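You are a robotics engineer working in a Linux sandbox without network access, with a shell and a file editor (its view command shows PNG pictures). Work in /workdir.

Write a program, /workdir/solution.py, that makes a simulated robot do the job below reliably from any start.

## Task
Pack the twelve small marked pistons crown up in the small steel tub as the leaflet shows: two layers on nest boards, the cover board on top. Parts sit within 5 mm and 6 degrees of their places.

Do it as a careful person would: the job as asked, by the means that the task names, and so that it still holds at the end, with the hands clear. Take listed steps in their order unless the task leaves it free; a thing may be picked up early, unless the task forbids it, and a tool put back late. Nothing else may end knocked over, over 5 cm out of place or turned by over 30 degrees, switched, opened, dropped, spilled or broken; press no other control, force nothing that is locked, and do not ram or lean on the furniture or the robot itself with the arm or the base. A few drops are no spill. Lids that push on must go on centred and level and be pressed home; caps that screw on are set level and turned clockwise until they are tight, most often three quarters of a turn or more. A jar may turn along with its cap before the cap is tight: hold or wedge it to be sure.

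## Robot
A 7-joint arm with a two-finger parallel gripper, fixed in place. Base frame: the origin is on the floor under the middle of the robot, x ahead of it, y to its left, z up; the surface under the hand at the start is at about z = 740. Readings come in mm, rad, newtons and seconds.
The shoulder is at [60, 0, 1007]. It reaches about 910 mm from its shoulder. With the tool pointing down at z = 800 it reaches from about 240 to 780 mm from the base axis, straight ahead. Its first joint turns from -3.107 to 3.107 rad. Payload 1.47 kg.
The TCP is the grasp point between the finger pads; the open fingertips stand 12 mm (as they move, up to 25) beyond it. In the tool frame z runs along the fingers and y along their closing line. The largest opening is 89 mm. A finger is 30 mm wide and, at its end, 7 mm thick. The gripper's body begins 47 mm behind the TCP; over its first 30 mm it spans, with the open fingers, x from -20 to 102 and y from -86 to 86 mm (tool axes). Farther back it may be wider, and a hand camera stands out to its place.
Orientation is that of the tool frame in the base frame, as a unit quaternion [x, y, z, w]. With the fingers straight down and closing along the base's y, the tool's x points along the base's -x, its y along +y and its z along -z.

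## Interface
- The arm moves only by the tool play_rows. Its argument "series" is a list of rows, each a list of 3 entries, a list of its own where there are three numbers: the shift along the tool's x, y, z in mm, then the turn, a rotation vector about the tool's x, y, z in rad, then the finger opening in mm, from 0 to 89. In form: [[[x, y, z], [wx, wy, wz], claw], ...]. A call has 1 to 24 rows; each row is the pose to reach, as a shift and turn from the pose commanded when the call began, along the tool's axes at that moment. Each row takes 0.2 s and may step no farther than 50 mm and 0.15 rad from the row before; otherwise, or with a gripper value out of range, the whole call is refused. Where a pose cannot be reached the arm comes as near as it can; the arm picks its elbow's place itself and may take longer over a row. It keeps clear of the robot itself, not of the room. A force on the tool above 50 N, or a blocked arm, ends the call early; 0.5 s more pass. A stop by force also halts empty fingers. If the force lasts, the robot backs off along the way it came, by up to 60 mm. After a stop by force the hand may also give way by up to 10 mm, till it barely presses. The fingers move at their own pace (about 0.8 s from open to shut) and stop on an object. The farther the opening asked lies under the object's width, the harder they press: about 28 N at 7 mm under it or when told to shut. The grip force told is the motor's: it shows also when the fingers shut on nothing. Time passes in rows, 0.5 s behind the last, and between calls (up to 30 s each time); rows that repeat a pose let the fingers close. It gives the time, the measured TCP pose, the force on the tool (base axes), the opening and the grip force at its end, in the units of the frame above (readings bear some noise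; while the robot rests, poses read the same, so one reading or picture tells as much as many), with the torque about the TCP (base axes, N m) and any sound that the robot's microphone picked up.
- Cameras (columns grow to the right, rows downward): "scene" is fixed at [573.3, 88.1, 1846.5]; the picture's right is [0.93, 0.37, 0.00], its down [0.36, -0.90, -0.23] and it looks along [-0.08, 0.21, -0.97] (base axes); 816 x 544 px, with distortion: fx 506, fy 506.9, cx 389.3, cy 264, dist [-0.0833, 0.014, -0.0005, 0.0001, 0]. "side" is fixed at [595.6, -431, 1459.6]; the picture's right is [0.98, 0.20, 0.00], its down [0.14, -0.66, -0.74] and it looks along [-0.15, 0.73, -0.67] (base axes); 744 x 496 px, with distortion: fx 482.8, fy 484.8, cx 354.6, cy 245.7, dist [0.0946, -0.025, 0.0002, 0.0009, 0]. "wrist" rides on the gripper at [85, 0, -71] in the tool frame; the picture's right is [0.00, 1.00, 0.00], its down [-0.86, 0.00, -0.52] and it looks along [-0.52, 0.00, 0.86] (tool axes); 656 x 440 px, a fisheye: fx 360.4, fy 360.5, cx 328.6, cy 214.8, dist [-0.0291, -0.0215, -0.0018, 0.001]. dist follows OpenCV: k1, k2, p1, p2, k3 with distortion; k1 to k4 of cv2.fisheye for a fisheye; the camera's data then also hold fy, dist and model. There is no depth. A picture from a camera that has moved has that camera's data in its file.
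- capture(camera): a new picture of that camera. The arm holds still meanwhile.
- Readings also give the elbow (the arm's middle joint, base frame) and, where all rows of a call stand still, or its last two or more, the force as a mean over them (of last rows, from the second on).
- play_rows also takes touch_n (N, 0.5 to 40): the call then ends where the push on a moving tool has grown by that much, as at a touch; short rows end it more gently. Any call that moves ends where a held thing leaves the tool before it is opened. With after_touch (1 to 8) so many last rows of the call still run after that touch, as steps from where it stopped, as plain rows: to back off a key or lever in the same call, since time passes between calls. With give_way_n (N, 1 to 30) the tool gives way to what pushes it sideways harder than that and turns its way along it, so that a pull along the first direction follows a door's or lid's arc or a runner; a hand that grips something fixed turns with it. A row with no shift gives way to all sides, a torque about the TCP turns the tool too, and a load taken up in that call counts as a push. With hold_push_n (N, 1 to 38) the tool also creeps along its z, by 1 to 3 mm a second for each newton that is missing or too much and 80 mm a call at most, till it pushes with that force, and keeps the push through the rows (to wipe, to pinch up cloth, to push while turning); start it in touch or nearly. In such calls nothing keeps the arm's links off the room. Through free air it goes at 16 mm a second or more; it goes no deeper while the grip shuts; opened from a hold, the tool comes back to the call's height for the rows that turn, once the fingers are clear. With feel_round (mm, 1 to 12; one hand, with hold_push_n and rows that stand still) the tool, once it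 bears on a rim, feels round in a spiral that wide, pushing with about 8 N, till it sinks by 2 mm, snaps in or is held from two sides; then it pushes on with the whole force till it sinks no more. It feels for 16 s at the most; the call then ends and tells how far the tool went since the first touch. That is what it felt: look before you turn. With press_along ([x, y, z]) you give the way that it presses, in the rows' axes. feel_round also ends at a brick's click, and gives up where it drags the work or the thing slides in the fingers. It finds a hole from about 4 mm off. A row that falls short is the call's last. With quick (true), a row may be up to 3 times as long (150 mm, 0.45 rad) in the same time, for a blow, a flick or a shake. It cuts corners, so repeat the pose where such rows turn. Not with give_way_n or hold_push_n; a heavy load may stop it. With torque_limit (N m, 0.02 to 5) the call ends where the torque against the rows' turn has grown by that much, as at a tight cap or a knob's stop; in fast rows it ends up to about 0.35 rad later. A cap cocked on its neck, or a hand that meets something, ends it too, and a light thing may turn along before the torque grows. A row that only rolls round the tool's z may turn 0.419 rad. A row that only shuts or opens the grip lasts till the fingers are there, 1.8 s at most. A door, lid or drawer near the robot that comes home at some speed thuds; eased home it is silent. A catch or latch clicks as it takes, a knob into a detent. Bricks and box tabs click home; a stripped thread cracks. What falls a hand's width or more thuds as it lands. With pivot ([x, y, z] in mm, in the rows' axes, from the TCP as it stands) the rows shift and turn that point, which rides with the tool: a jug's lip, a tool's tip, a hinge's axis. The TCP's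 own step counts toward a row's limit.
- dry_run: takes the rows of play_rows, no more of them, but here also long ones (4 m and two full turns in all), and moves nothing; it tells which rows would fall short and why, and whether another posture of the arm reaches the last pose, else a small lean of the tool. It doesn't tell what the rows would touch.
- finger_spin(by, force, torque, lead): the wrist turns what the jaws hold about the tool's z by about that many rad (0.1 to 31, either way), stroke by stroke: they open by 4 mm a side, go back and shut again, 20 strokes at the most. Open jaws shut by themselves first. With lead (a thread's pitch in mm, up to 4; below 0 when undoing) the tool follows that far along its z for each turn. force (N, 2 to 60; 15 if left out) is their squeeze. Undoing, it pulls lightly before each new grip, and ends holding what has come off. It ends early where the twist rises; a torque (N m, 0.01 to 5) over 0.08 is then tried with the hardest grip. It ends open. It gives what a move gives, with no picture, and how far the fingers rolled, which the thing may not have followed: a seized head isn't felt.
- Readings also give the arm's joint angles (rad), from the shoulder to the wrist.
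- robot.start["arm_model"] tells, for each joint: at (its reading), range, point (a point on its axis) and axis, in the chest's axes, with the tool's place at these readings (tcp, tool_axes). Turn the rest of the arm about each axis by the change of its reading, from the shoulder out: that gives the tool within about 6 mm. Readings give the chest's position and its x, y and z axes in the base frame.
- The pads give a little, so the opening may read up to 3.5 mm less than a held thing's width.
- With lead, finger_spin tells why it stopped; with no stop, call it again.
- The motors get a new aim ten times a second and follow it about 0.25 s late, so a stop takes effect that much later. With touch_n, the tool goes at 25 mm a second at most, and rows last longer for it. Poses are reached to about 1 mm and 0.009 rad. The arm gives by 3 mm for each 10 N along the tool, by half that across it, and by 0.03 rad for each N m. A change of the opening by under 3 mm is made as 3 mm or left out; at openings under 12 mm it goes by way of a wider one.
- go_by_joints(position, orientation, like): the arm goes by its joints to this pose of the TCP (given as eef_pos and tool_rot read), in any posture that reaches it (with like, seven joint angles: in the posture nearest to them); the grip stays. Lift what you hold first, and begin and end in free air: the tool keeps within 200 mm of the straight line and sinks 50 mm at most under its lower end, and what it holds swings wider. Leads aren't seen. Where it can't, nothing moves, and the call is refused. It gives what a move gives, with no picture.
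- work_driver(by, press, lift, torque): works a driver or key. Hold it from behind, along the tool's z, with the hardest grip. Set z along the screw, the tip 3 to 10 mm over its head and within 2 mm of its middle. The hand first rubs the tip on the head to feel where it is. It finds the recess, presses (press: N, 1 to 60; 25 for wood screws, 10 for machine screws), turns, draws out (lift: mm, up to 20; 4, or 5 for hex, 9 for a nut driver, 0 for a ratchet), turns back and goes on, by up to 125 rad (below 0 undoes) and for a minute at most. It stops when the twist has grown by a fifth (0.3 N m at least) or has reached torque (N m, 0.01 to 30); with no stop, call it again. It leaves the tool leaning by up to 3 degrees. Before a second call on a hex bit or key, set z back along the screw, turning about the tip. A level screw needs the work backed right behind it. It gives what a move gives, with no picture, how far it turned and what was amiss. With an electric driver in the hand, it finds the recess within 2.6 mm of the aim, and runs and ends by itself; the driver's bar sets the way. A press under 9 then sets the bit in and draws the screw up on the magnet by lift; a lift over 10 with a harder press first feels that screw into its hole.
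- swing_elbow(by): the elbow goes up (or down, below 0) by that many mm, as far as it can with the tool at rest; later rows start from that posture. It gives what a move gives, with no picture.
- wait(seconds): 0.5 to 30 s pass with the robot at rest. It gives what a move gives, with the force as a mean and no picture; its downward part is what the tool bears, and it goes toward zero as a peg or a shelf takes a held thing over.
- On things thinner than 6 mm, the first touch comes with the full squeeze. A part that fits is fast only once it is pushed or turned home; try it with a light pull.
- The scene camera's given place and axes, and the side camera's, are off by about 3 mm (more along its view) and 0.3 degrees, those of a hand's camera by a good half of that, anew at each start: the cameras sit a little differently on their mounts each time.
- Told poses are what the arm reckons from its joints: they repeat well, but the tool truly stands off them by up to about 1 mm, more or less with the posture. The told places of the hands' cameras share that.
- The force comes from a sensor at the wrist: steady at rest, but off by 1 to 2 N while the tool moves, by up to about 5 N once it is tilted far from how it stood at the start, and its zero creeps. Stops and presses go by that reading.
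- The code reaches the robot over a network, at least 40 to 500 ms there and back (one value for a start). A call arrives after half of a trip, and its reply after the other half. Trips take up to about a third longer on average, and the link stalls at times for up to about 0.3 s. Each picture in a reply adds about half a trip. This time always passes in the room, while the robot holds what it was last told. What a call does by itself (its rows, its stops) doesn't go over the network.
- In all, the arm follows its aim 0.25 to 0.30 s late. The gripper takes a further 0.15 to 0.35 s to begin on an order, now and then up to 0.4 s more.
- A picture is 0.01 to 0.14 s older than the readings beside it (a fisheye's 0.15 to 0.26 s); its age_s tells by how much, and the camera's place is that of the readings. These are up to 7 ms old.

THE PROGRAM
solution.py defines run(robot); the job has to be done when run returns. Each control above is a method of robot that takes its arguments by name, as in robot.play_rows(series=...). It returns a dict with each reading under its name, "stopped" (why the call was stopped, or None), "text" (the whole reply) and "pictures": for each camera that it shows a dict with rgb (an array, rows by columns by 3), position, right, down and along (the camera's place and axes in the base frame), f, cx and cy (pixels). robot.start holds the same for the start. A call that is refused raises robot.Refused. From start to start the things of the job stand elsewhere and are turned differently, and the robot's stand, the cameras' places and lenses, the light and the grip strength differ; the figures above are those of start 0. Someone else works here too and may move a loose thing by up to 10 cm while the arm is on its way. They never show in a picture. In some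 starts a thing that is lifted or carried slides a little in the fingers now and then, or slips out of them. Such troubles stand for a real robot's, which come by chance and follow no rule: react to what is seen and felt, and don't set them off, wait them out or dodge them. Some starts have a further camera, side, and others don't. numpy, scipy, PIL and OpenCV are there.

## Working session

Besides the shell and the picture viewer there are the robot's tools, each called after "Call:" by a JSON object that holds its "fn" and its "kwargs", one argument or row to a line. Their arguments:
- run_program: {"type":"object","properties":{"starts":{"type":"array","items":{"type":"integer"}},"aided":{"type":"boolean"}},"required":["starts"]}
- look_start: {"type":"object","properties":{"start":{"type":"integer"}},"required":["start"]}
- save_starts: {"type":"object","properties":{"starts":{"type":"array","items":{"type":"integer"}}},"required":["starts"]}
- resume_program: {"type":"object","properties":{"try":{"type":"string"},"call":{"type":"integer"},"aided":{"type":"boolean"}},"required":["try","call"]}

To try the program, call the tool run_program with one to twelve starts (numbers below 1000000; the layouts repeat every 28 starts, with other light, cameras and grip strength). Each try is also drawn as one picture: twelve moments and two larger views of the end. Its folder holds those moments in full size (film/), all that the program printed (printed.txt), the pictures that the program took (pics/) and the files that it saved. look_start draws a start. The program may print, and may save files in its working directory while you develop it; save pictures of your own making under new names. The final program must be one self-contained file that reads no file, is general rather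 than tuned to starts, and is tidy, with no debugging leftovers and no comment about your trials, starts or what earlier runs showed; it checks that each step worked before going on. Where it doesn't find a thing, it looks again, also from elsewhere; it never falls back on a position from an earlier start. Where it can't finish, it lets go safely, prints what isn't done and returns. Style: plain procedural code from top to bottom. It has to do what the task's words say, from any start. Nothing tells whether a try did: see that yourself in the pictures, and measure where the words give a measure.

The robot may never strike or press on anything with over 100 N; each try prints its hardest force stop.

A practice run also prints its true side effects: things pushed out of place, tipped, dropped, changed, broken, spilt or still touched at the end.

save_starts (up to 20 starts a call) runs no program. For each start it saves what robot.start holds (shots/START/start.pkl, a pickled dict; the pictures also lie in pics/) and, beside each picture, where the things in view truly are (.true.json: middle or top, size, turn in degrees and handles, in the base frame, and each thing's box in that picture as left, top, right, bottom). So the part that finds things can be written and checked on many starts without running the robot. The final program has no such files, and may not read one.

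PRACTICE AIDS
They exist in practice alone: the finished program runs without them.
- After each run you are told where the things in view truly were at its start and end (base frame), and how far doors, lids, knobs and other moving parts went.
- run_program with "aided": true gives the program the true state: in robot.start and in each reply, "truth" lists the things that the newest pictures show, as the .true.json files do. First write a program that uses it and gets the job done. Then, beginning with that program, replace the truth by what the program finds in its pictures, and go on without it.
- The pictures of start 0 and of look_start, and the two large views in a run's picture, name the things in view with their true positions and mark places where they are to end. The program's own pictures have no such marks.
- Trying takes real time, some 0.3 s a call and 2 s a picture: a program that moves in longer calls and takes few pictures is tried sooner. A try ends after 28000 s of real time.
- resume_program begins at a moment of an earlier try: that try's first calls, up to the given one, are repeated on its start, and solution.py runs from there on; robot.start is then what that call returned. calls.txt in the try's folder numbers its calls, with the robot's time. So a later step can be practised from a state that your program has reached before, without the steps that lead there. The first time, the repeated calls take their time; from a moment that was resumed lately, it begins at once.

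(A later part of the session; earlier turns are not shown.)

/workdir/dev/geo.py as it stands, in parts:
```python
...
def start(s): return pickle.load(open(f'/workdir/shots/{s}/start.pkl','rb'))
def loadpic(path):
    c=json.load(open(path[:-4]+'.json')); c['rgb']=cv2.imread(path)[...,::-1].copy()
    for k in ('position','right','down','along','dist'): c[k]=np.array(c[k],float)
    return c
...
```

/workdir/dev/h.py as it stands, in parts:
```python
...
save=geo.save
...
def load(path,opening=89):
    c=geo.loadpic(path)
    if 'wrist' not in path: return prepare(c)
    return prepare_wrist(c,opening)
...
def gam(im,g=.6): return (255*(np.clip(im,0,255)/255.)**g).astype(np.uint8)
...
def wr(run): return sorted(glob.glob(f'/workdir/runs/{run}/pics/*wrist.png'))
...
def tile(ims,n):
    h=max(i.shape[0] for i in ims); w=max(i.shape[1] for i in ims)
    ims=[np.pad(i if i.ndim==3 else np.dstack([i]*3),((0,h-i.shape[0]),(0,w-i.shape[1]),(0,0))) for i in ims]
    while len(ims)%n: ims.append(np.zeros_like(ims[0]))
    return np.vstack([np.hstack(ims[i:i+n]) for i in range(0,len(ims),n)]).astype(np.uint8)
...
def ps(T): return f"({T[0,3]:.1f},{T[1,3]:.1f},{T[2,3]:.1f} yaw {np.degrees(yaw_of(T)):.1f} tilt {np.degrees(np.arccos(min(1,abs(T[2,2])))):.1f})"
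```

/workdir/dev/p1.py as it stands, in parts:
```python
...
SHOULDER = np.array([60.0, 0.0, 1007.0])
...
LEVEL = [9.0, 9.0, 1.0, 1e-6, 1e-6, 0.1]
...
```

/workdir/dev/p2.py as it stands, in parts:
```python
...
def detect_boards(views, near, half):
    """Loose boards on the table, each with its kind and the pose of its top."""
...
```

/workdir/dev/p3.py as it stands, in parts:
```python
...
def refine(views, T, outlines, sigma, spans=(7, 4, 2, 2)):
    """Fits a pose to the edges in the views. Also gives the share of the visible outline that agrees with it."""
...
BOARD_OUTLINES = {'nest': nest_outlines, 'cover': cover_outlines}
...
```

```bash
cd /workdir && ls runs/011_start19 runs/011_start26 && cat runs/011_start19/printed.txt && echo ------- && cat runs/011_start26/printed.txt; cat dev/geo.py | head -60
```

```text
runs/011_start19:
calls.txt
film
film.png
pics
printed.txt
solution.py

runs/011_start26:
calls.txt
film
film.png
pics
printed.txt
solution.py
3 loose boards and 12 loose pistons in 7 views
nest: lean 0 width 6.0 share 0.98
  in hand 0.75 [ 1.6 -0.3 -0.6] [ 0.1  0.  -0. ]
  in hand 0.85 [-0.1 -0.1 -0.2] [ 0.2  0.  -0.1]
  left 2.6 miss 1.4
nest: share 0.98 miss 2.0 [ 1.6 -0.9  1.1]
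    []
pocket 0 lean 24 tw 38  hand 0.84 [ 0.5 -0.4 -1.3] [0.1 0.2 0. ] pocket 1.00 [-0.2 -0.4] left -0.3 [-0.2 -0.3] 
    [(0, [-0.8, -1.0, -0.8])]
pocket 1 lean 24 tw 127  hand 0.72 [ 0.6  0.1 -0.2] [0.1 0.6 0. ] pocket 0.97 [0.8 0.2] left 3.7 [0.  0.4] FEEL stopped in row 2: it sank and bears again, or is held from two sides; the commanded pose is now the measured one [-2.3 -0.3 -2.3] 
    [(0, [-0.9, -0.7, -1.0]), (1, [-2.1, 0.0, -0.4])]
pocket 2 lean 24 tw -38  hand 0.77 [ 0.2  0.5 -1.3] [-0. -0.  0.] pocket 0.88 [ 1.4 -0. ] left 0.1 [-0.2 -0.2] 
    [(0, [-0.7, -0.5, -2.0]), (1, [-2.1, -0.0, -0.6]), (2, [-0.6, 0.1, 1.1])]
pocket 3 lean 24 tw -128  hand 0.72 [ 0.6  0.2 -1.7] [ 0.1 -0.1 -0. ] pocket 0.95 [-0.4 -1. ] left 0.1 [0.1 0. ] 
    [(0, [-0.5, -0.6, -1.9]), (1, [-1.9, -0.0, -0.5]), (2, [-0.0, 0.0, -0.3]), (3, [0.9, -0.7, -0.2])]
pocket 4 lean 0 tw 0  hand 0.79 [-0.6 -0.3  0.2] [ 0.   0.6 -0. ] pocket 1.00 [ 1.  -0.3] left -0.4 [0.4 0. ] 
    [(0, [-0.4, -1.2, -1.7]), (1, [-1.6, -0.2, -1.1]), (2, [0.3, -0.1, -1.0]), (3, [1.2, -0.9, -0.6]), (4, [1.2, -0.7, -1.5])]
pocket 5 lean 0 tw 0  hand 0.73 [-0.5 -0.3 -0.2] [-0.1  0.7  0. ] pocket 0.95 [-0.2  0.9] left -0.1 [ 0.1 -0.6] 
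    [(0, [-1.1, -1.8, -1.3]), (1, [-2.5, -0.8, -1.2]), (2, [-0.2, -0.6, -1.1]), (3, [0.5, -1.5, -0.5]), (4, [0.6, -1.1, -1.5]), (5, [-0.3, 0.2, -2.3])]
nest: lean 32 width 6.0 share 1.00
  in hand 0.85 [ 0.9 -0.3  0.2] [0.5 0.2 0.1]
  in hand 0.85 [ 0.   0.1 -0.1] [0.5 0.  0.2]
  left 2.0 miss 0.8
nest: share 0.97 miss 1.4 [ 0.5 -0.3 -0. ]
    []
pocket 0 lean 0 tw 38  hand 0.91 [-0.2  0.3  0.1] [-0.1  0.6  0. ] pocket 1.00 [-0.1  1.3] left 0.8 [-0.7 -0.3] 
    [(0, [-1.8, 0.4, 1.0])]
prepare down [528.  11.] [478. 100.] -65
    [(0, [-1.9, 0.0, 1.6])]
pocket 1 lean 0 tw 37  hand 0.91 [-0.9  0.5 -0.1] [-0.1  0.7 -0. ] pocket 0.95 [-1.1  0.5] left 0.2 [ 0.3 -0.3] 
    [(0, [-1.6, 0.6, 0.3]), (1, [-1.0, 1.8, -0.2])]
prepare down [ 47. 519.] [ 99. 519.] 90
    [(0, [-2.1, -0.2, 1.8]), (1, [-1.3, 1.7, -0.9])]
pocket 2 lean 0 tw -38  hand 0.83 [-0.2 -0.8 -0.6] [0.1 0.8 0. ] pocket 1.00 [1.5 0.8] left 3.8 [ 0.1 -0.1] FEEL stopped in row 2: it sank and bears again, or is held from two sides; the commanded pose is now the measured one [-2.8  1.1 -1.1] 
    [(0, [-1.9, -0.2, 2.2]), (1, [-1.0, 1.6, 0.4]), (2, [-1.5, 0.5, 1.0])]
prepare down [582.  72.] [577.  60.] 65
    [(0, [-1.7, 0.3, 0.6]), (1, [-0.9, 1.6, -0.0]), (2, [-1.4, 0.5, 0.6])]
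pocket 3 lean 0 tw 54  hand 0.81 [-0.5 -0.4 -0.2] [-0.   0.7  0. ] pocket 0.97 [ 0.6 -1.1] left 0.4 [-0.1 -0.2] 
    [(0, [-1.4, 0.5, -0.1]), (1, [-0.8, 1.9, -0.8]), (2, [-1.8, 0.4, 1.3]), (3, [-0.0, 0.0, 0.1])]
prepare down [ 93. 417.] [ 95. 459.] 115
Trouble: a piston is not where it was
1 loose boards and 2 loose pistons in 6 views
    [(0, [-1.8, 0.2, 0.9]), (1, [-1.1, 1.3, 0.4]), (2, [-1.6, 0.1, 1.3]), (3, [-0.1, -0.2, 0.5])]
pocket 4 lean 0 tw 0  hand 0.86 [-0.3  1.  -0.2] [ 0.   0.7 -0. ] pocket 1.00 [ 0.3 -0.5] left -0.1 [ 0.6 -0.1] 
    [(0, [-1.0, 0.7, -0.7]), (1, [-0.4, 1.7, -0.7]), (2, [-1.4, 0.6, 0.5]), (3, [0.5, 0.1, -0.6]), (4, [1.3, 0.0, -0.6])]
prepare down [178. 359.] [184. 380.] -90
    [(0, [-1.6, 0.6, 0.0]), (1, [-1.0, 1.5, -0.2]), (2, [-1.0, 0.3, -0.1]), (3, [-0.1, -0.0, 0.4]), (4, [0.7, -0.2, 0.8])]
pocket 5 lean 0 tw 0  hand 0.76 [-1.  -0.4  0.3] [-0.   0.8 -0. ] pocket 1.00 [-0.4 -0.1] left -0.4 [ 0.5 -0.2] 
    [(0, [-1.7, -0.0, 0.1]), (1, [-0.9, 1.1, -0.5]), (2, [-1.5, 0.2, 0.8]), (3, [0.0, -0.0, 0.7]), (4, [0.8, -0.4, 0.5]), (5, [1.5, 0.0, -2.7])]
cover: lean 0 width 6.0 share 1.00
  in hand 1.00 [-0.   0.5 -0. ] [ 0.4  0.1 -0. ]
  in hand 1.00 [-0.   0.1  0.2] [ 0.  0. -0.]
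  left -0.0 miss 1.6
cover: share 1.00 miss 2.0 [-0.9 -0.3 -1. ]
end 3 0 1
-------
3 loose boards and 12 loose pistons in 3 views
pull [-30.91881366 -16.4020414    0.        ]
nest: lean 0 width 6.0 share 0.99
  in hand 0.79 [ 1.6  1.3 -6.6] [-0.3  0.1 -0.3]
  in hand 0.87 [-0.4  0.1 -0.7] [-0.3  0.2  0. ]
  left 3.3 miss 1.4
nest: share 0.98 miss 3.2 [ 0.7 -0.9  1.1]
    []
pocket 0 lean 24 tw 48  hand 0.87 [-0.5  0.8 -4.7] [-0.2 -2.4 -0. ] pocket 0.97 [-1.2  2. ] left 0.2 [-0.1  0.1] 
    [(0, [-0.1, 0.5, -2.0])]
pocket 1 lean -16 tw -42  hand 0.66 [-0.6  0.7  0.6] [-0.2  0.8  0. ] pocket 1.00 [-0.2  0.4] left 4.5 [-0.2 -0.1] FEEL stopped in row 2: it sank and bears again, or is held from two sides; the commanded pose is now the measured one [-3.1  3.9 -1.8] 
    [(0, [-0.1, 0.4, -1.6]), (1, [-0.8, 1.9, -1.7])]
pocket 2 lean 24 tw -30  hand 0.72 [ 0.   0.7 -1.5] [-0.2  0.1  0. ] pocket 1.00 [ 0.7 -1.1] left 4.0 [0.1 0.7] FEEL stopped in row 2: it sank and bears again, or is held from two sides; the commanded pose is now the measured one [-1.6  5.8 -1.9] 
    [(0, [-0.1, 0.6, -1.7]), (1, [-0.6, 1.9, -1.4]), (2, [-1.1, 1.6, 1.9])]
pocket 3 lean -16 tw 61  hand 0.56 [-1.   1.1  0.3] [-0.1  1.1 -0. ] pocket 0.97 [ 0.5 -0.1] left 3.9 [-0.2 -0.1] FEEL stopped in row 2: it sank and bears again, or is held from two sides; the commanded pose is now the measured one [ 0.1 -2.1 -2. ] 
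    [(0, [0.3, 0.5, -2.6]), (1, [-0.3, 1.8, -1.9]), (2, [-0.6, 1.1, 1.3]), (3, [0.4, -1.7, 0.7])]
pocket 4 lean 5 tw 9  hand 0.83 [-0.   0.6  0.5] [-0.4  0.5  0. ] pocket 1.00 [-0.1  0.2] left 4.1 [0.4 0. ] FEEL stopped in row 2: it sank and bears again, or is held from two sides; the commanded pose is now the measured one [-3.2  0.7 -1.8] 
    [(0, [0.3, 0.5, -1.8]), (1, [-0.4, 2.0, -2.0]), (2, [-0.6, 1.5, 1.1]), (3, [0.4, -1.6, 0.6]), (4, [-1.5, 0.2, -1.2])]
pocket 5 lean 0 tw 10  hand 0.79 [0.2 0.6 0.3] [-0.3  0.8  0. ] pocket 1.00 [ 0.4 -0.6] left 4.7 [ 0.4 -0. ] FEEL stopped in row 2: it sank and bears again, or is held from two sides; the commanded pose is now the measured one [-3.5  1.3 -1.8] 
    [(0, [-0.2, 0.5, -1.9]), (1, [-0.6, 1.6, -1.1]), (2, [-0.8, 1.4, 0.2]), (3, [-0.1, -1.6, 0.6]), (4, [-1.9, -0.0, -1.9]), (5, [-2.5, -0.5, -2.3])]
draw
    [(0, [-0.2, 0.6, -2.4]), (1, [-0.7, 1.8, -1.6]), (2, [-1.2, 1.6, 1.8]), (3, [0.1, -1.5, 0.2]), (4, [-1.7, 0.3, -2.4]), (5, [-2.5, -0.4, -2.3])]
draw
    [(0, [-0.3, 0.1, -0.9]), (1, [-0.6, 1.6, -1.1]), (2, [-0.6, 1.3, 0.3]), (3, [0.1, -1.8, 0.7]), (4, [-1.9, -0.0, -1.2]), (5, [-2.4, -0.7, -2.1])]
draw
    [(0, [-0.0, 0.1, -1.6]), (1, [-0.5, 1.6, -1.4]), (2, [-0.9, 1.3, 0.7]), (3, [0.1, -1.5, 0.0]), (4, [-1.7, 0.1, -2.2]), (5, [-2.3, -0.5, -2.4])]
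draw
    [(0, [-0.2, 0.2, -1.2]), (1, [-0.7, 1.7, -1.7]), (2, [-1.0, 1.5, 1.1]), (3, [0.2, -1.5, 0.5]), (4, [-1.9, 0.2, -1.5]), (5, [-2.4, -0.6, -1.3])]
nest: lean 24 width 6.0 share 1.00
  in hand 0.87 [-0.2 -1.5 -1. ] [ 0.5  0.2 -0.4]
  in hand 0.88 [-0.   0.1 -0.1] [ 0.6 -0.1 -0.1]
  left 3.0 miss 1.9
nest: share 0.97 miss 2.4 [ 0.6 -1.8  1.2]
    []
pocket 0 lean 5 tw 47  hand 0.86 [-0.2  1.6  0.2] [-0.6  0.9 -0. ] pocket 0.95 [-0.6  1.9] left 0.5 [ 0.3 -0.5] 
    [(0, [0.2, 0.2, 0.1])]
pocket 1 lean 0 tw 48  hand 0.88 [0.  1.  0.7] [-0.3  0.6 -0. ] pocket 1.00 [-1.8  1.3] left 3.7 [0.8 0.7] FEEL stopped in row 2: it sank and bears again, or is held from two sides; the commanded pose is now the measured one [-0.4  1.1 -2.5] 
    [(0, [0.3, 0.8, -1.6]), (1, [-1.1, 1.5, -2.2])]
Trouble: there is no free place to turn a piston over
1 loose boards and 4 loose pistons in 3 views
    [(0, [0.5, 0.5, -1.6]), (1, [-0.8, 1.4, -2.6])]
Trouble: there is no free place to turn a piston over
1 loose boards and 4 loose pistons in 3 views
    [(0, [0.3, 0.4, -0.7]), (1, [-1.1, 1.6, -2.2])]
Trouble: there is no free place to turn a piston over
1 loose boards and 4 loose pistons in 6 views
    [(0, [0.2, 0.7, -1.2]), (1, [-1.2, 1.4, -1.9])]
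Trouble: there is no free place to turn a piston over
end 2 2 4
import numpy as np, cv2, pickle, json
def project(cam, P):
    P=np.asarray(P,float)-np.asarray(cam['position'])
    x,y,z=P@np.asarray(cam['right']),P@np.asarray(cam['down']),P@np.asarray(cam['along'])
    k=cam['dist']
    if cam['model']=='fisheye':
        r=np.hypot(x,y)+1e-9; t=np.arctan2(r,z); t2=t*t
        s=t*(1+t2*(k[0]+t2*(k[1]+t2*(k[2]+t2*k[3]))))/r
        a,b=x*s,y*s
    else:
        x=x/z;y=y/z;r2=x*x+y*y;s=1+r2*(k[0]+r2*(k[1]+r2*k[4]))
        a=x*s+2*k[2]*x*y+k[3]*(r2+2*x*x); b=y*s+k[2]*(r2+2*y*y)+2*k[3]*x*y
    return np.stack([cam['cx']+cam['f']*a,cam['cy']+cam['fy']*b],-1)
def ray(cam,uv):
    uv=np.asarray(uv,float).reshape(-1,1,2)
    K=np.array([[cam['f'],0,cam['cx']],[0,cam['fy'],cam['cy']],[0,0,1]])
    D=np.array(cam['dist'],float)
    p=(cv2.fisheye.undistortPoints(uv,K,D) if cam['model']=='fisheye' else cv2.undistortPoints(uv,K,D)).reshape(-1,2)
    d=p[:,:1]*np.array(cam['right'])+p[:,1:]*np.array(cam['down'])+np.array(cam['along'])
    return d/np.linalg.norm(d,axis=1,keepdims=True)
def onz(cam,uv,z):
    d=ray(cam,uv);o=np.array(cam['position']);return o+d*((z-o[2])/d[:,2:])
def tri(obs):
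    A=np.zeros((3,3));b=np.zeros(3)
    for cam,uv in obs:
        d=ray(cam,uv)[0];M=np.eye(3)-np.outer(d,d);A+=M;b+=M@np.array(cam['position'])
    return np.linalg.solve(A,b)
def ortho(cam,c,yaw,w,h,z,res):
    u=(np.arange(int(w/res))+.5)*res-w/2; v=(np.arange(int(h/res))+.5)*res-h/2
    U,V=np.meshgrid(u,-v); cs,sn=np.cos(yaw),np.sin(yaw)
    P=np.stack([c[0]+cs*U-sn*V,c[1]+sn*U+cs*V,np.full_like(U,z)],-1)
    m=project(cam,P).astype(np.float32)
    return cv2.remap(cam['rgb'],m[...,0],m[...,1],cv2.INTER_CUBIC)
def start(s): return pickle.load(open(f'/workdir/shots/{s}/start.pkl','rb'))
def loadpic(path):
    c=json.load(open(path[:-4]+'.json')); c['rgb']=cv2.imread(path)[...,::-1].copy()
    for k in ('position','right','down','along','dist'): c[k]=np.array(c[k],float)
    return c
def save(p,rgb): cv2.imwrite(p,np.ascontiguousarray(rgb[...,::-1]))
```

View /workdir/runs/011_start26/film.png

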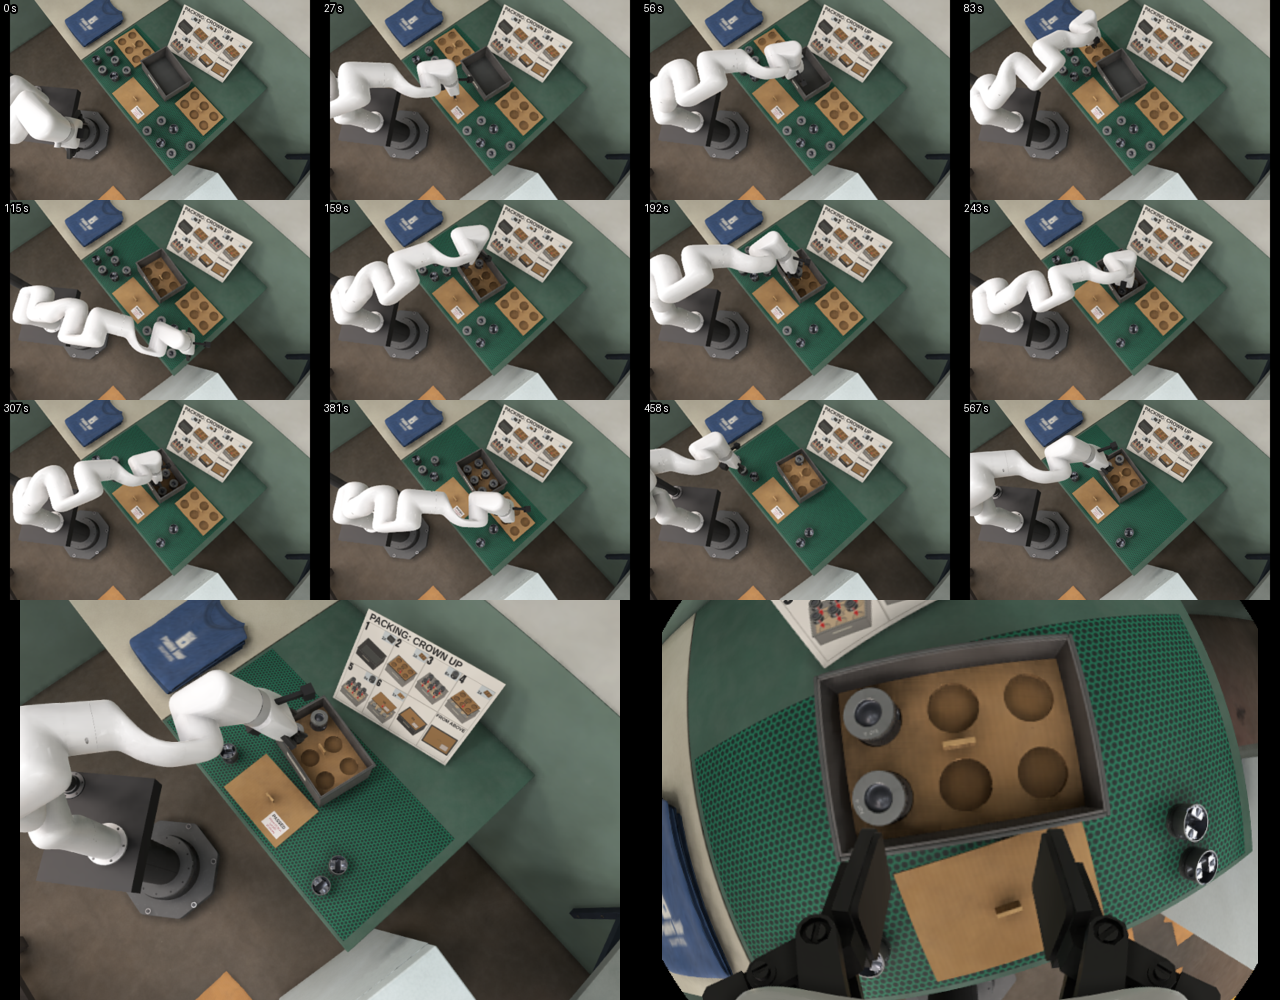

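View /workdir/runs/011_start19/film.png

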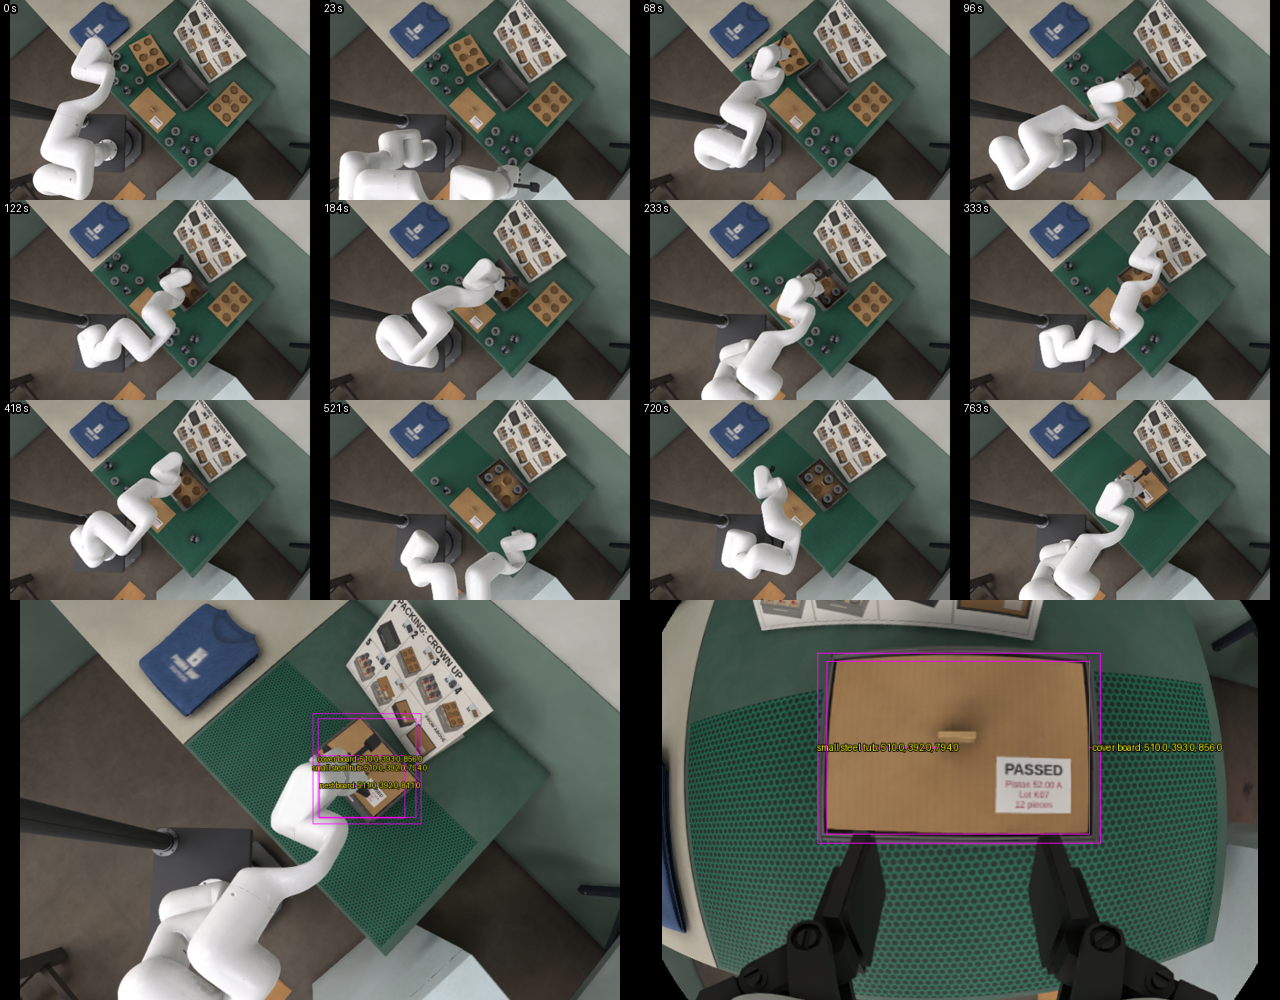

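```bash
cd /workdir && ls v | head -50; ls runs; cat runs/011_start26/calls.txt | head -30
```

```text
a.png
sc0.png
sc1.png
sc2.png
sc3.png
sc4.png
sc5.png
sc6.png
scall.png
001_start0
004_start7
005_start20
006_start20
007_start20
008_start19
008_start20
009_start1
009_start10
009_start12
009_start14
009_start15
009_start18
009_start2
009_start26
009_start27
009_start4
009_start7
009_start8
010_start1
010_start14
010_start7
011_start19
011_start26
1 4.2 s go_by_joints
2 7.7 s play_rows
3 7.8 s capture
4 10.5 s play_rows
5 10.6 s capture
6 13.5 s play_rows
7 13.6 s capture
8 21.8 s play_rows
9 21.9 s capture
10 26.8 s play_rows
11 26.9 s capture
12 31.9 s play_rows
13 31.9 s capture
14 37.8 s play_rows
15 37.9 s capture
16 56.0 s play_rows
17 58.3 s play_rows
18 59.7 s play_rows
19 62.2 s play_rows
20 63.8 s play_rows
21 68.0 s play_rows
22 68.1 s capture
23 72.2 s play_rows
24 72.3 s capture
25 78.3 s play_rows
26 81.1 s play_rows
27 83.4 s play_rows
28 89.1 s play_rows
29 91.7 s play_rows
30 91.8 s capture
```

```bash
cd /workdir && python3 - <<'E'
exec(open('dev/h.py').read())
fs=wr('011_start19')
print(len(fs))
v=load(fs[1],14)
im=cv2.resize(gam(v['rgb'],.8),None,fx=2,fy=2,interpolation=cv2.INTER_CUBIC)
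save('v/a.png',im)
E
ls runs/001_start0/pics runs/004_start7/pics | head -60
```

```text
76
runs/001_start0/pics:
000_scene.json
000_scene.png
000_side.json
000_side.png
000_wrist.json
000_wrist.png

runs/004_start7/pics:
000_scene.json
000_scene.png
000_side.json
000_side.png
000_wrist.json
000_wrist.png
```

View /workdir/v/a.png

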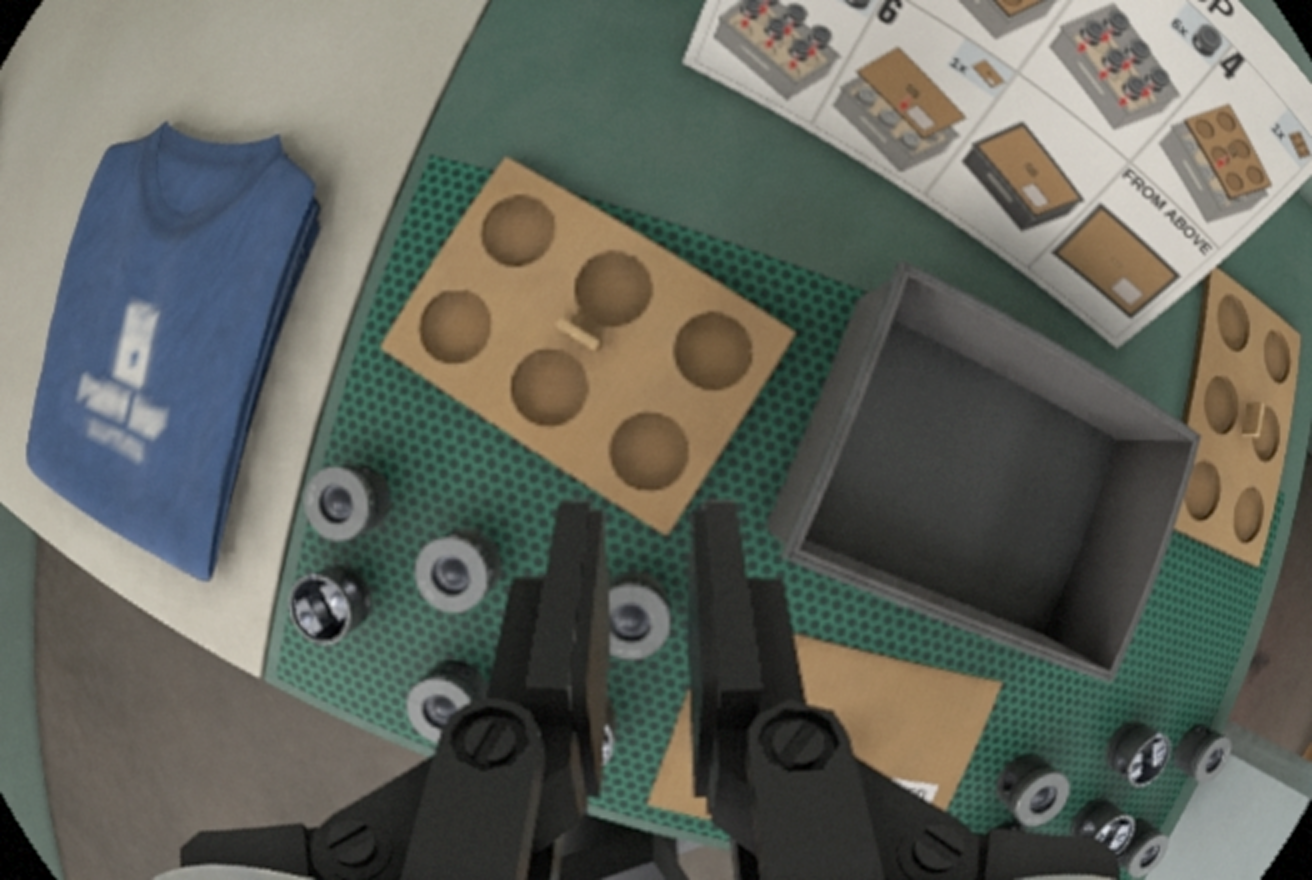

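```bash
cd /workdir && python3 - <<'E'
exec(open('dev/h.py').read())
fs=wr('011_start19')
ims=[]
for f in (fs[2],fs[4]):
    v=load(f,14)
    ims.append(gam(v['rgb'],.9))
sc=geo.start(19)['pictures']
print(sc.keys())
v=load(fs[2],14)
a=cv2.resize(gam(v['rgb'],.9)[0:130,180:480],None,fx=4,fy=4,interpolation=cv2.INTER_CUBIC)
v=load(fs[-6],57)
b=cv2.resize(gam(v['rgb'],.7)[40:240,180:480],None,fx=4,fy=4,interpolation=cv2.INTER_CUBIC)
save('v/a.png',tile([a,b],1))
E
```

```text
dict_keys(['scene', 'wrist', 'side'])
```

View /workdir/v/a.png

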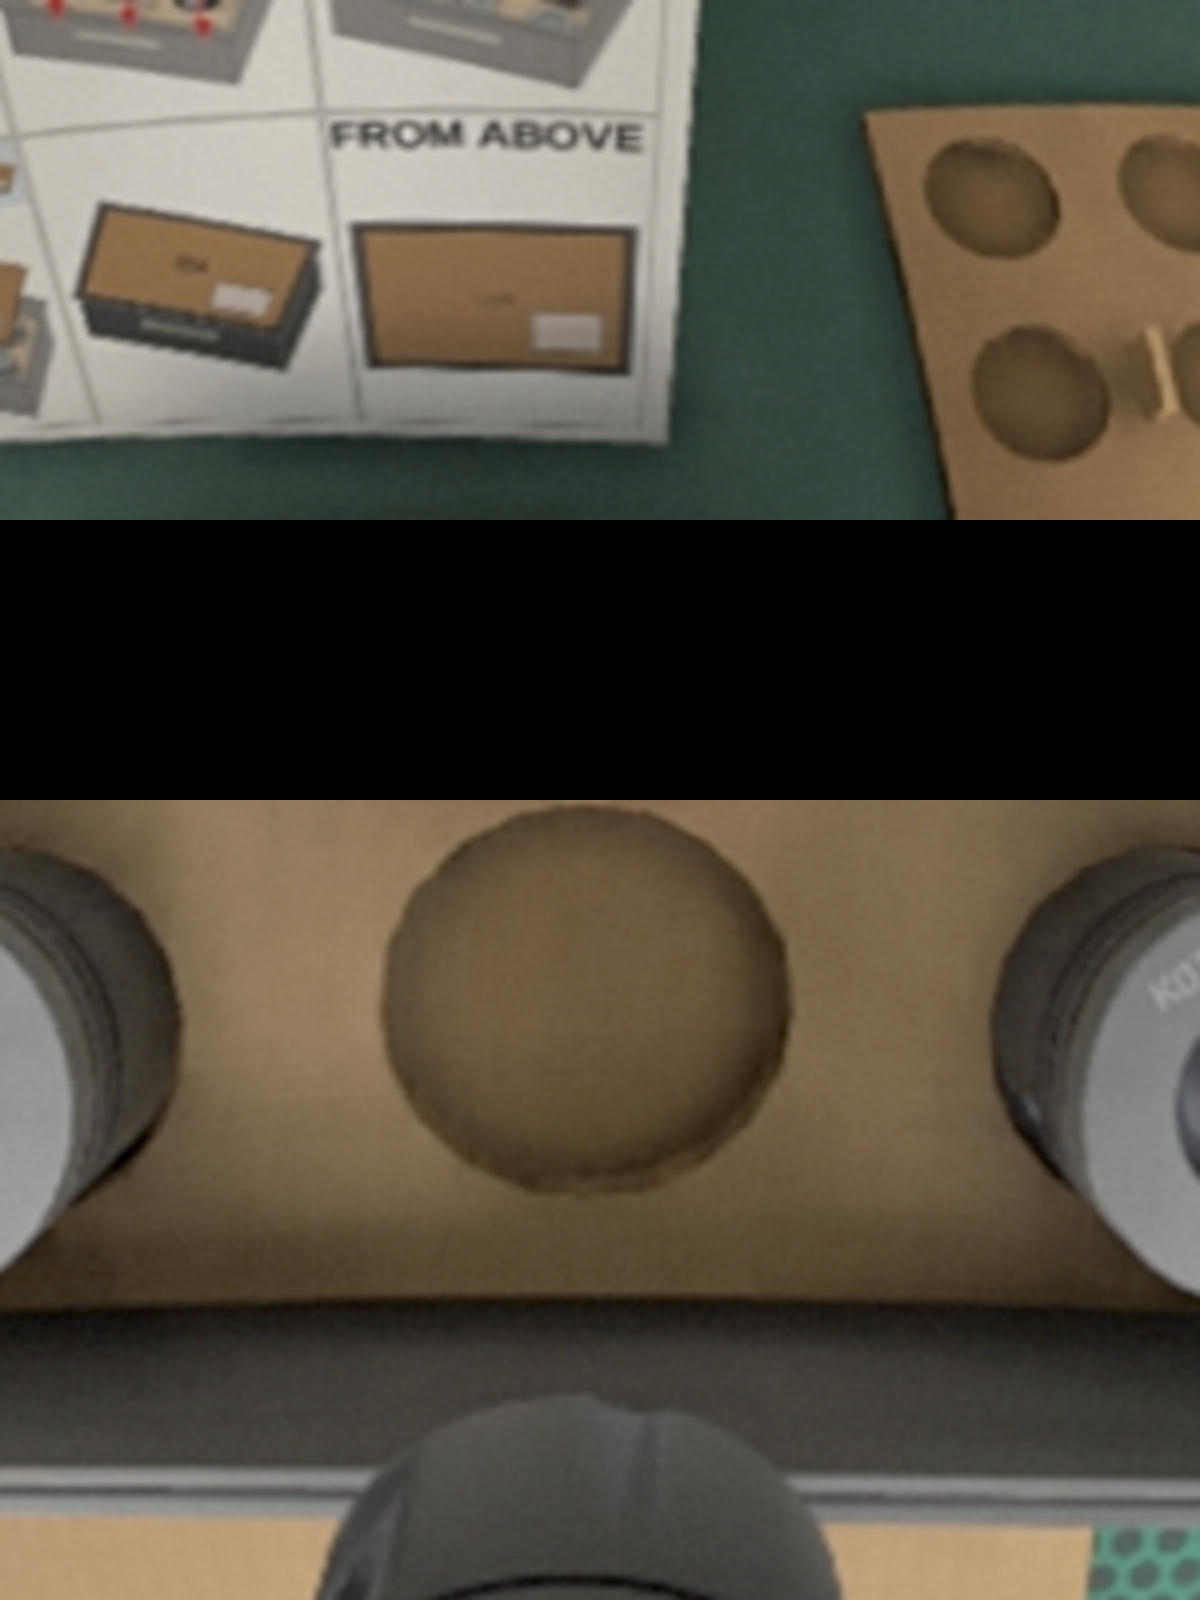

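```bash
cd /workdir && cat dev/t5.py | head -50; cat shots/26/pics/000_scene.true.json | head -c 1500; echo; cat > dev/t8.py <<'E'
exec(open('dev/h.py').read())
fs=wr('011_start26')
print(len(fs))
ims=[]
for i,f in enumerate(fs):
    c=geo.loadpic(f); print(i,os.path.basename(f),np.round(c['position']))
E
python3 dev/t8.py | sed -n 28,50p
```

```text
exec(open('dev/h.py').read())
world['beyond']=np.zeros((251,251),np.float32)
for s in range(28):
    v=prepare(geo.start(s)['pictures']['scene'])
    T=flat(60,0,TABLE)
    g,seen=mosaic([v],T,(800,800),8.0,'green'); pts=grid(T,(800,800),8.0)[...,:2]-SHOULDER[:2]; r=np.linalg.norm(pts,axis=-1)
    d=(unit(pts)*(g*(r>350)*(r<800))[...,None]).sum((0,1)); az=np.arctan2(d[1],d[0])
    tub,sc=detect_tub([v],polar(az,640,0),260); world['tub']=tub
    out=[]; t=time.time()
    for layer in (0,):
        world['stack']=[{'kind':'nest','pose':shifted(tub,(BOARD_TOPS[layer]-RIM)*UP)}]
        for k in range(6):
            world['packed']={j:{'kind':'up','pose':piston_place(j)} for j in range(6) if j!=k}
            best=(np.inf,None,None); ob=blocks(); pl=any_yaw(shifted(piston_place(k),DROP*UP))
            for c,g in piston_grips():
                if c+0.4>best[0]: break
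                m,tool=best_tool(pl,g,RELEASE,ob)
                if c+m<best[0]: best=(c+m,g,tool)
            if best[1] is None: out.append('XXXX'); continue
            tool=best[2]; gap=clearance(carry(tool,hand_points(RELEASE)),ob)
            lean=lean_of(tool); depth=23-(best[1][2,3]-fingertip(52))/np.cos(lean)
            out.append(f"{np.degrees(lean):.0f}/{depth:.0f}/{gap:.1f}/{best[1][0,3]+(46-depth)/2*np.sin(lean):.0f}")
    print(s,f"r{np.linalg.norm(tub[:2,3]-SHOULDER[:2]):.0f} y{np.degrees(wrap(2*(yaw_of(tub)-azimuth(tub[:3,3])))/2):.0f} {sc:.2f}",' '.join(out),f"{time.time()-t:.1f}s")

26 126_wrist.png [ 712.  361. 1010.]
27 134_wrist.png [ 629.  301. 1138.]
28 136_wrist.png [483. 382. 970.]
29 142_wrist.png [676. 328. 997.]
30 150_wrist.png [ 629.  301. 1139.]
31 152_wrist.png [ 882.  136. 1058.]
32 160_wrist.png [ 630.  300. 1141.]
33 162_wrist.png [ 835.  103. 1060.]
34 170_wrist.png [ 628.  301. 1138.]
35 172_wrist.png [ 823.  107. 1058.]
36 180_wrist.png [ 630.  300. 1138.]
37 182_wrist.png [ 823.  108. 1060.]
38 190_wrist.png [ 628.  299. 1139.]
39 192_wrist.png [ 785.   71. 1058.]
40 198_wrist.png [ 696.  291. 1019.]
41 202_wrist.png [695. 291. 937.]
42 205_wrist.png [ 629.  299. 1139.]
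43 208_wrist.png [398. 429. 978.]
44 213_wrist.png [ 651.  429. 1006.]
45 219_wrist.png [ 630.  301. 1140.]
46 222_wrist.png [325. 378. 970.]
47 227_wrist.png [595. 400. 998.]
48 235_wrist.png [ 630.  301. 1139.]cat: shots/26/pics/000_scene.true.json: No such file or directory
```

```bash
cd /workdir && ls shots/26 shots/26/pics; cat > dev/t8.py <<'E'
exec(open('dev/h.py').read())
fs=wr('011_start26')
ims=[]
for i in (31,33,35,37,39):
    v=load(fs[i],26)
    b=detect_boards([v],v['pose'][:3,3],230)
    for x in b:
        p,s=refine([v],x['pose'],BOARD_OUTLINES[x['kind']],LEVEL,(10,6,3,2,2))
        print(i,x['kind'],ps(p),round(s,2),round(np.linalg.norm(p[:2,3]-SHOULDER[:2])))
    ims.append(gam(v['rgb']))
save('v/a.png',tile(ims,2))
E
python3 dev/t8.py; sed -n 150,192p runs/011_start26/calls.txt | tr '\n' ';'
```

```text
shots/26:
pics
start.pkl

shots/26/pics:
000_scene.json
000_scene.png
000_side.json
000_side.png
000_wrist.json
000_wrist.png
31 nest (916.0,146.0,753.6 yaw 134.6 tilt 0.0) 0.99 868
33 nest (876.0,107.1,754.7 yaw 133.3 tilt 0.0) 0.99 823
35 nest (866.1,110.7,754.9 yaw 133.4 tilt 0.0) 0.99 814
37 nest (866.0,110.7,754.8 yaw 133.4 tilt 0.0) 0.98 814
39 nest (828.0,71.7,755.2 yaw 131.4 tilt 0.0) 1.0 771
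150 380.6 s play_rows;151 382.6 s play_rows;152 385.5 s play_rows;153 389.5 s play_rows;154 390.4 s play_rows;155 395.2 s play_rows;156 395.3 s capture;157 399.1 s play_rows;158 399.2 s capture;159 404.0 s play_rows;160 406.9 s play_rows;161 408.1 s play_rows;162 411.9 s play_rows;163 412.0 s capture;164 413.9 s play_rows;165 417.0 s play_rows;166 419.1 s play_rows;167 419.1 s capture;168 420.9 s play_rows;169 425.1 s play_rows;170 425.2 s capture;171 430.0 s play_rows;172 430.1 s capture;173 432.3 s play_rows;174 435.2 s play_rows;175 436.6 s play_rows;176 440.7 s play_rows;177 440.8 s capture;178 442.8 s play_rows;179 445.4 s play_rows;180 447.3 s play_rows;181 449.1 s play_rows;182 452.4 s play_rows;183 452.5 s capture;184 458.0 s play_rows;185 458.1 s capture;186 460.2 s play_rows;187 462.9 s play_rows;188 464.3 s play_rows;189 468.7 s play_rows;190 468.8 s capture;191 470.9 s play_rows;192 473.4 s play_rows;
```

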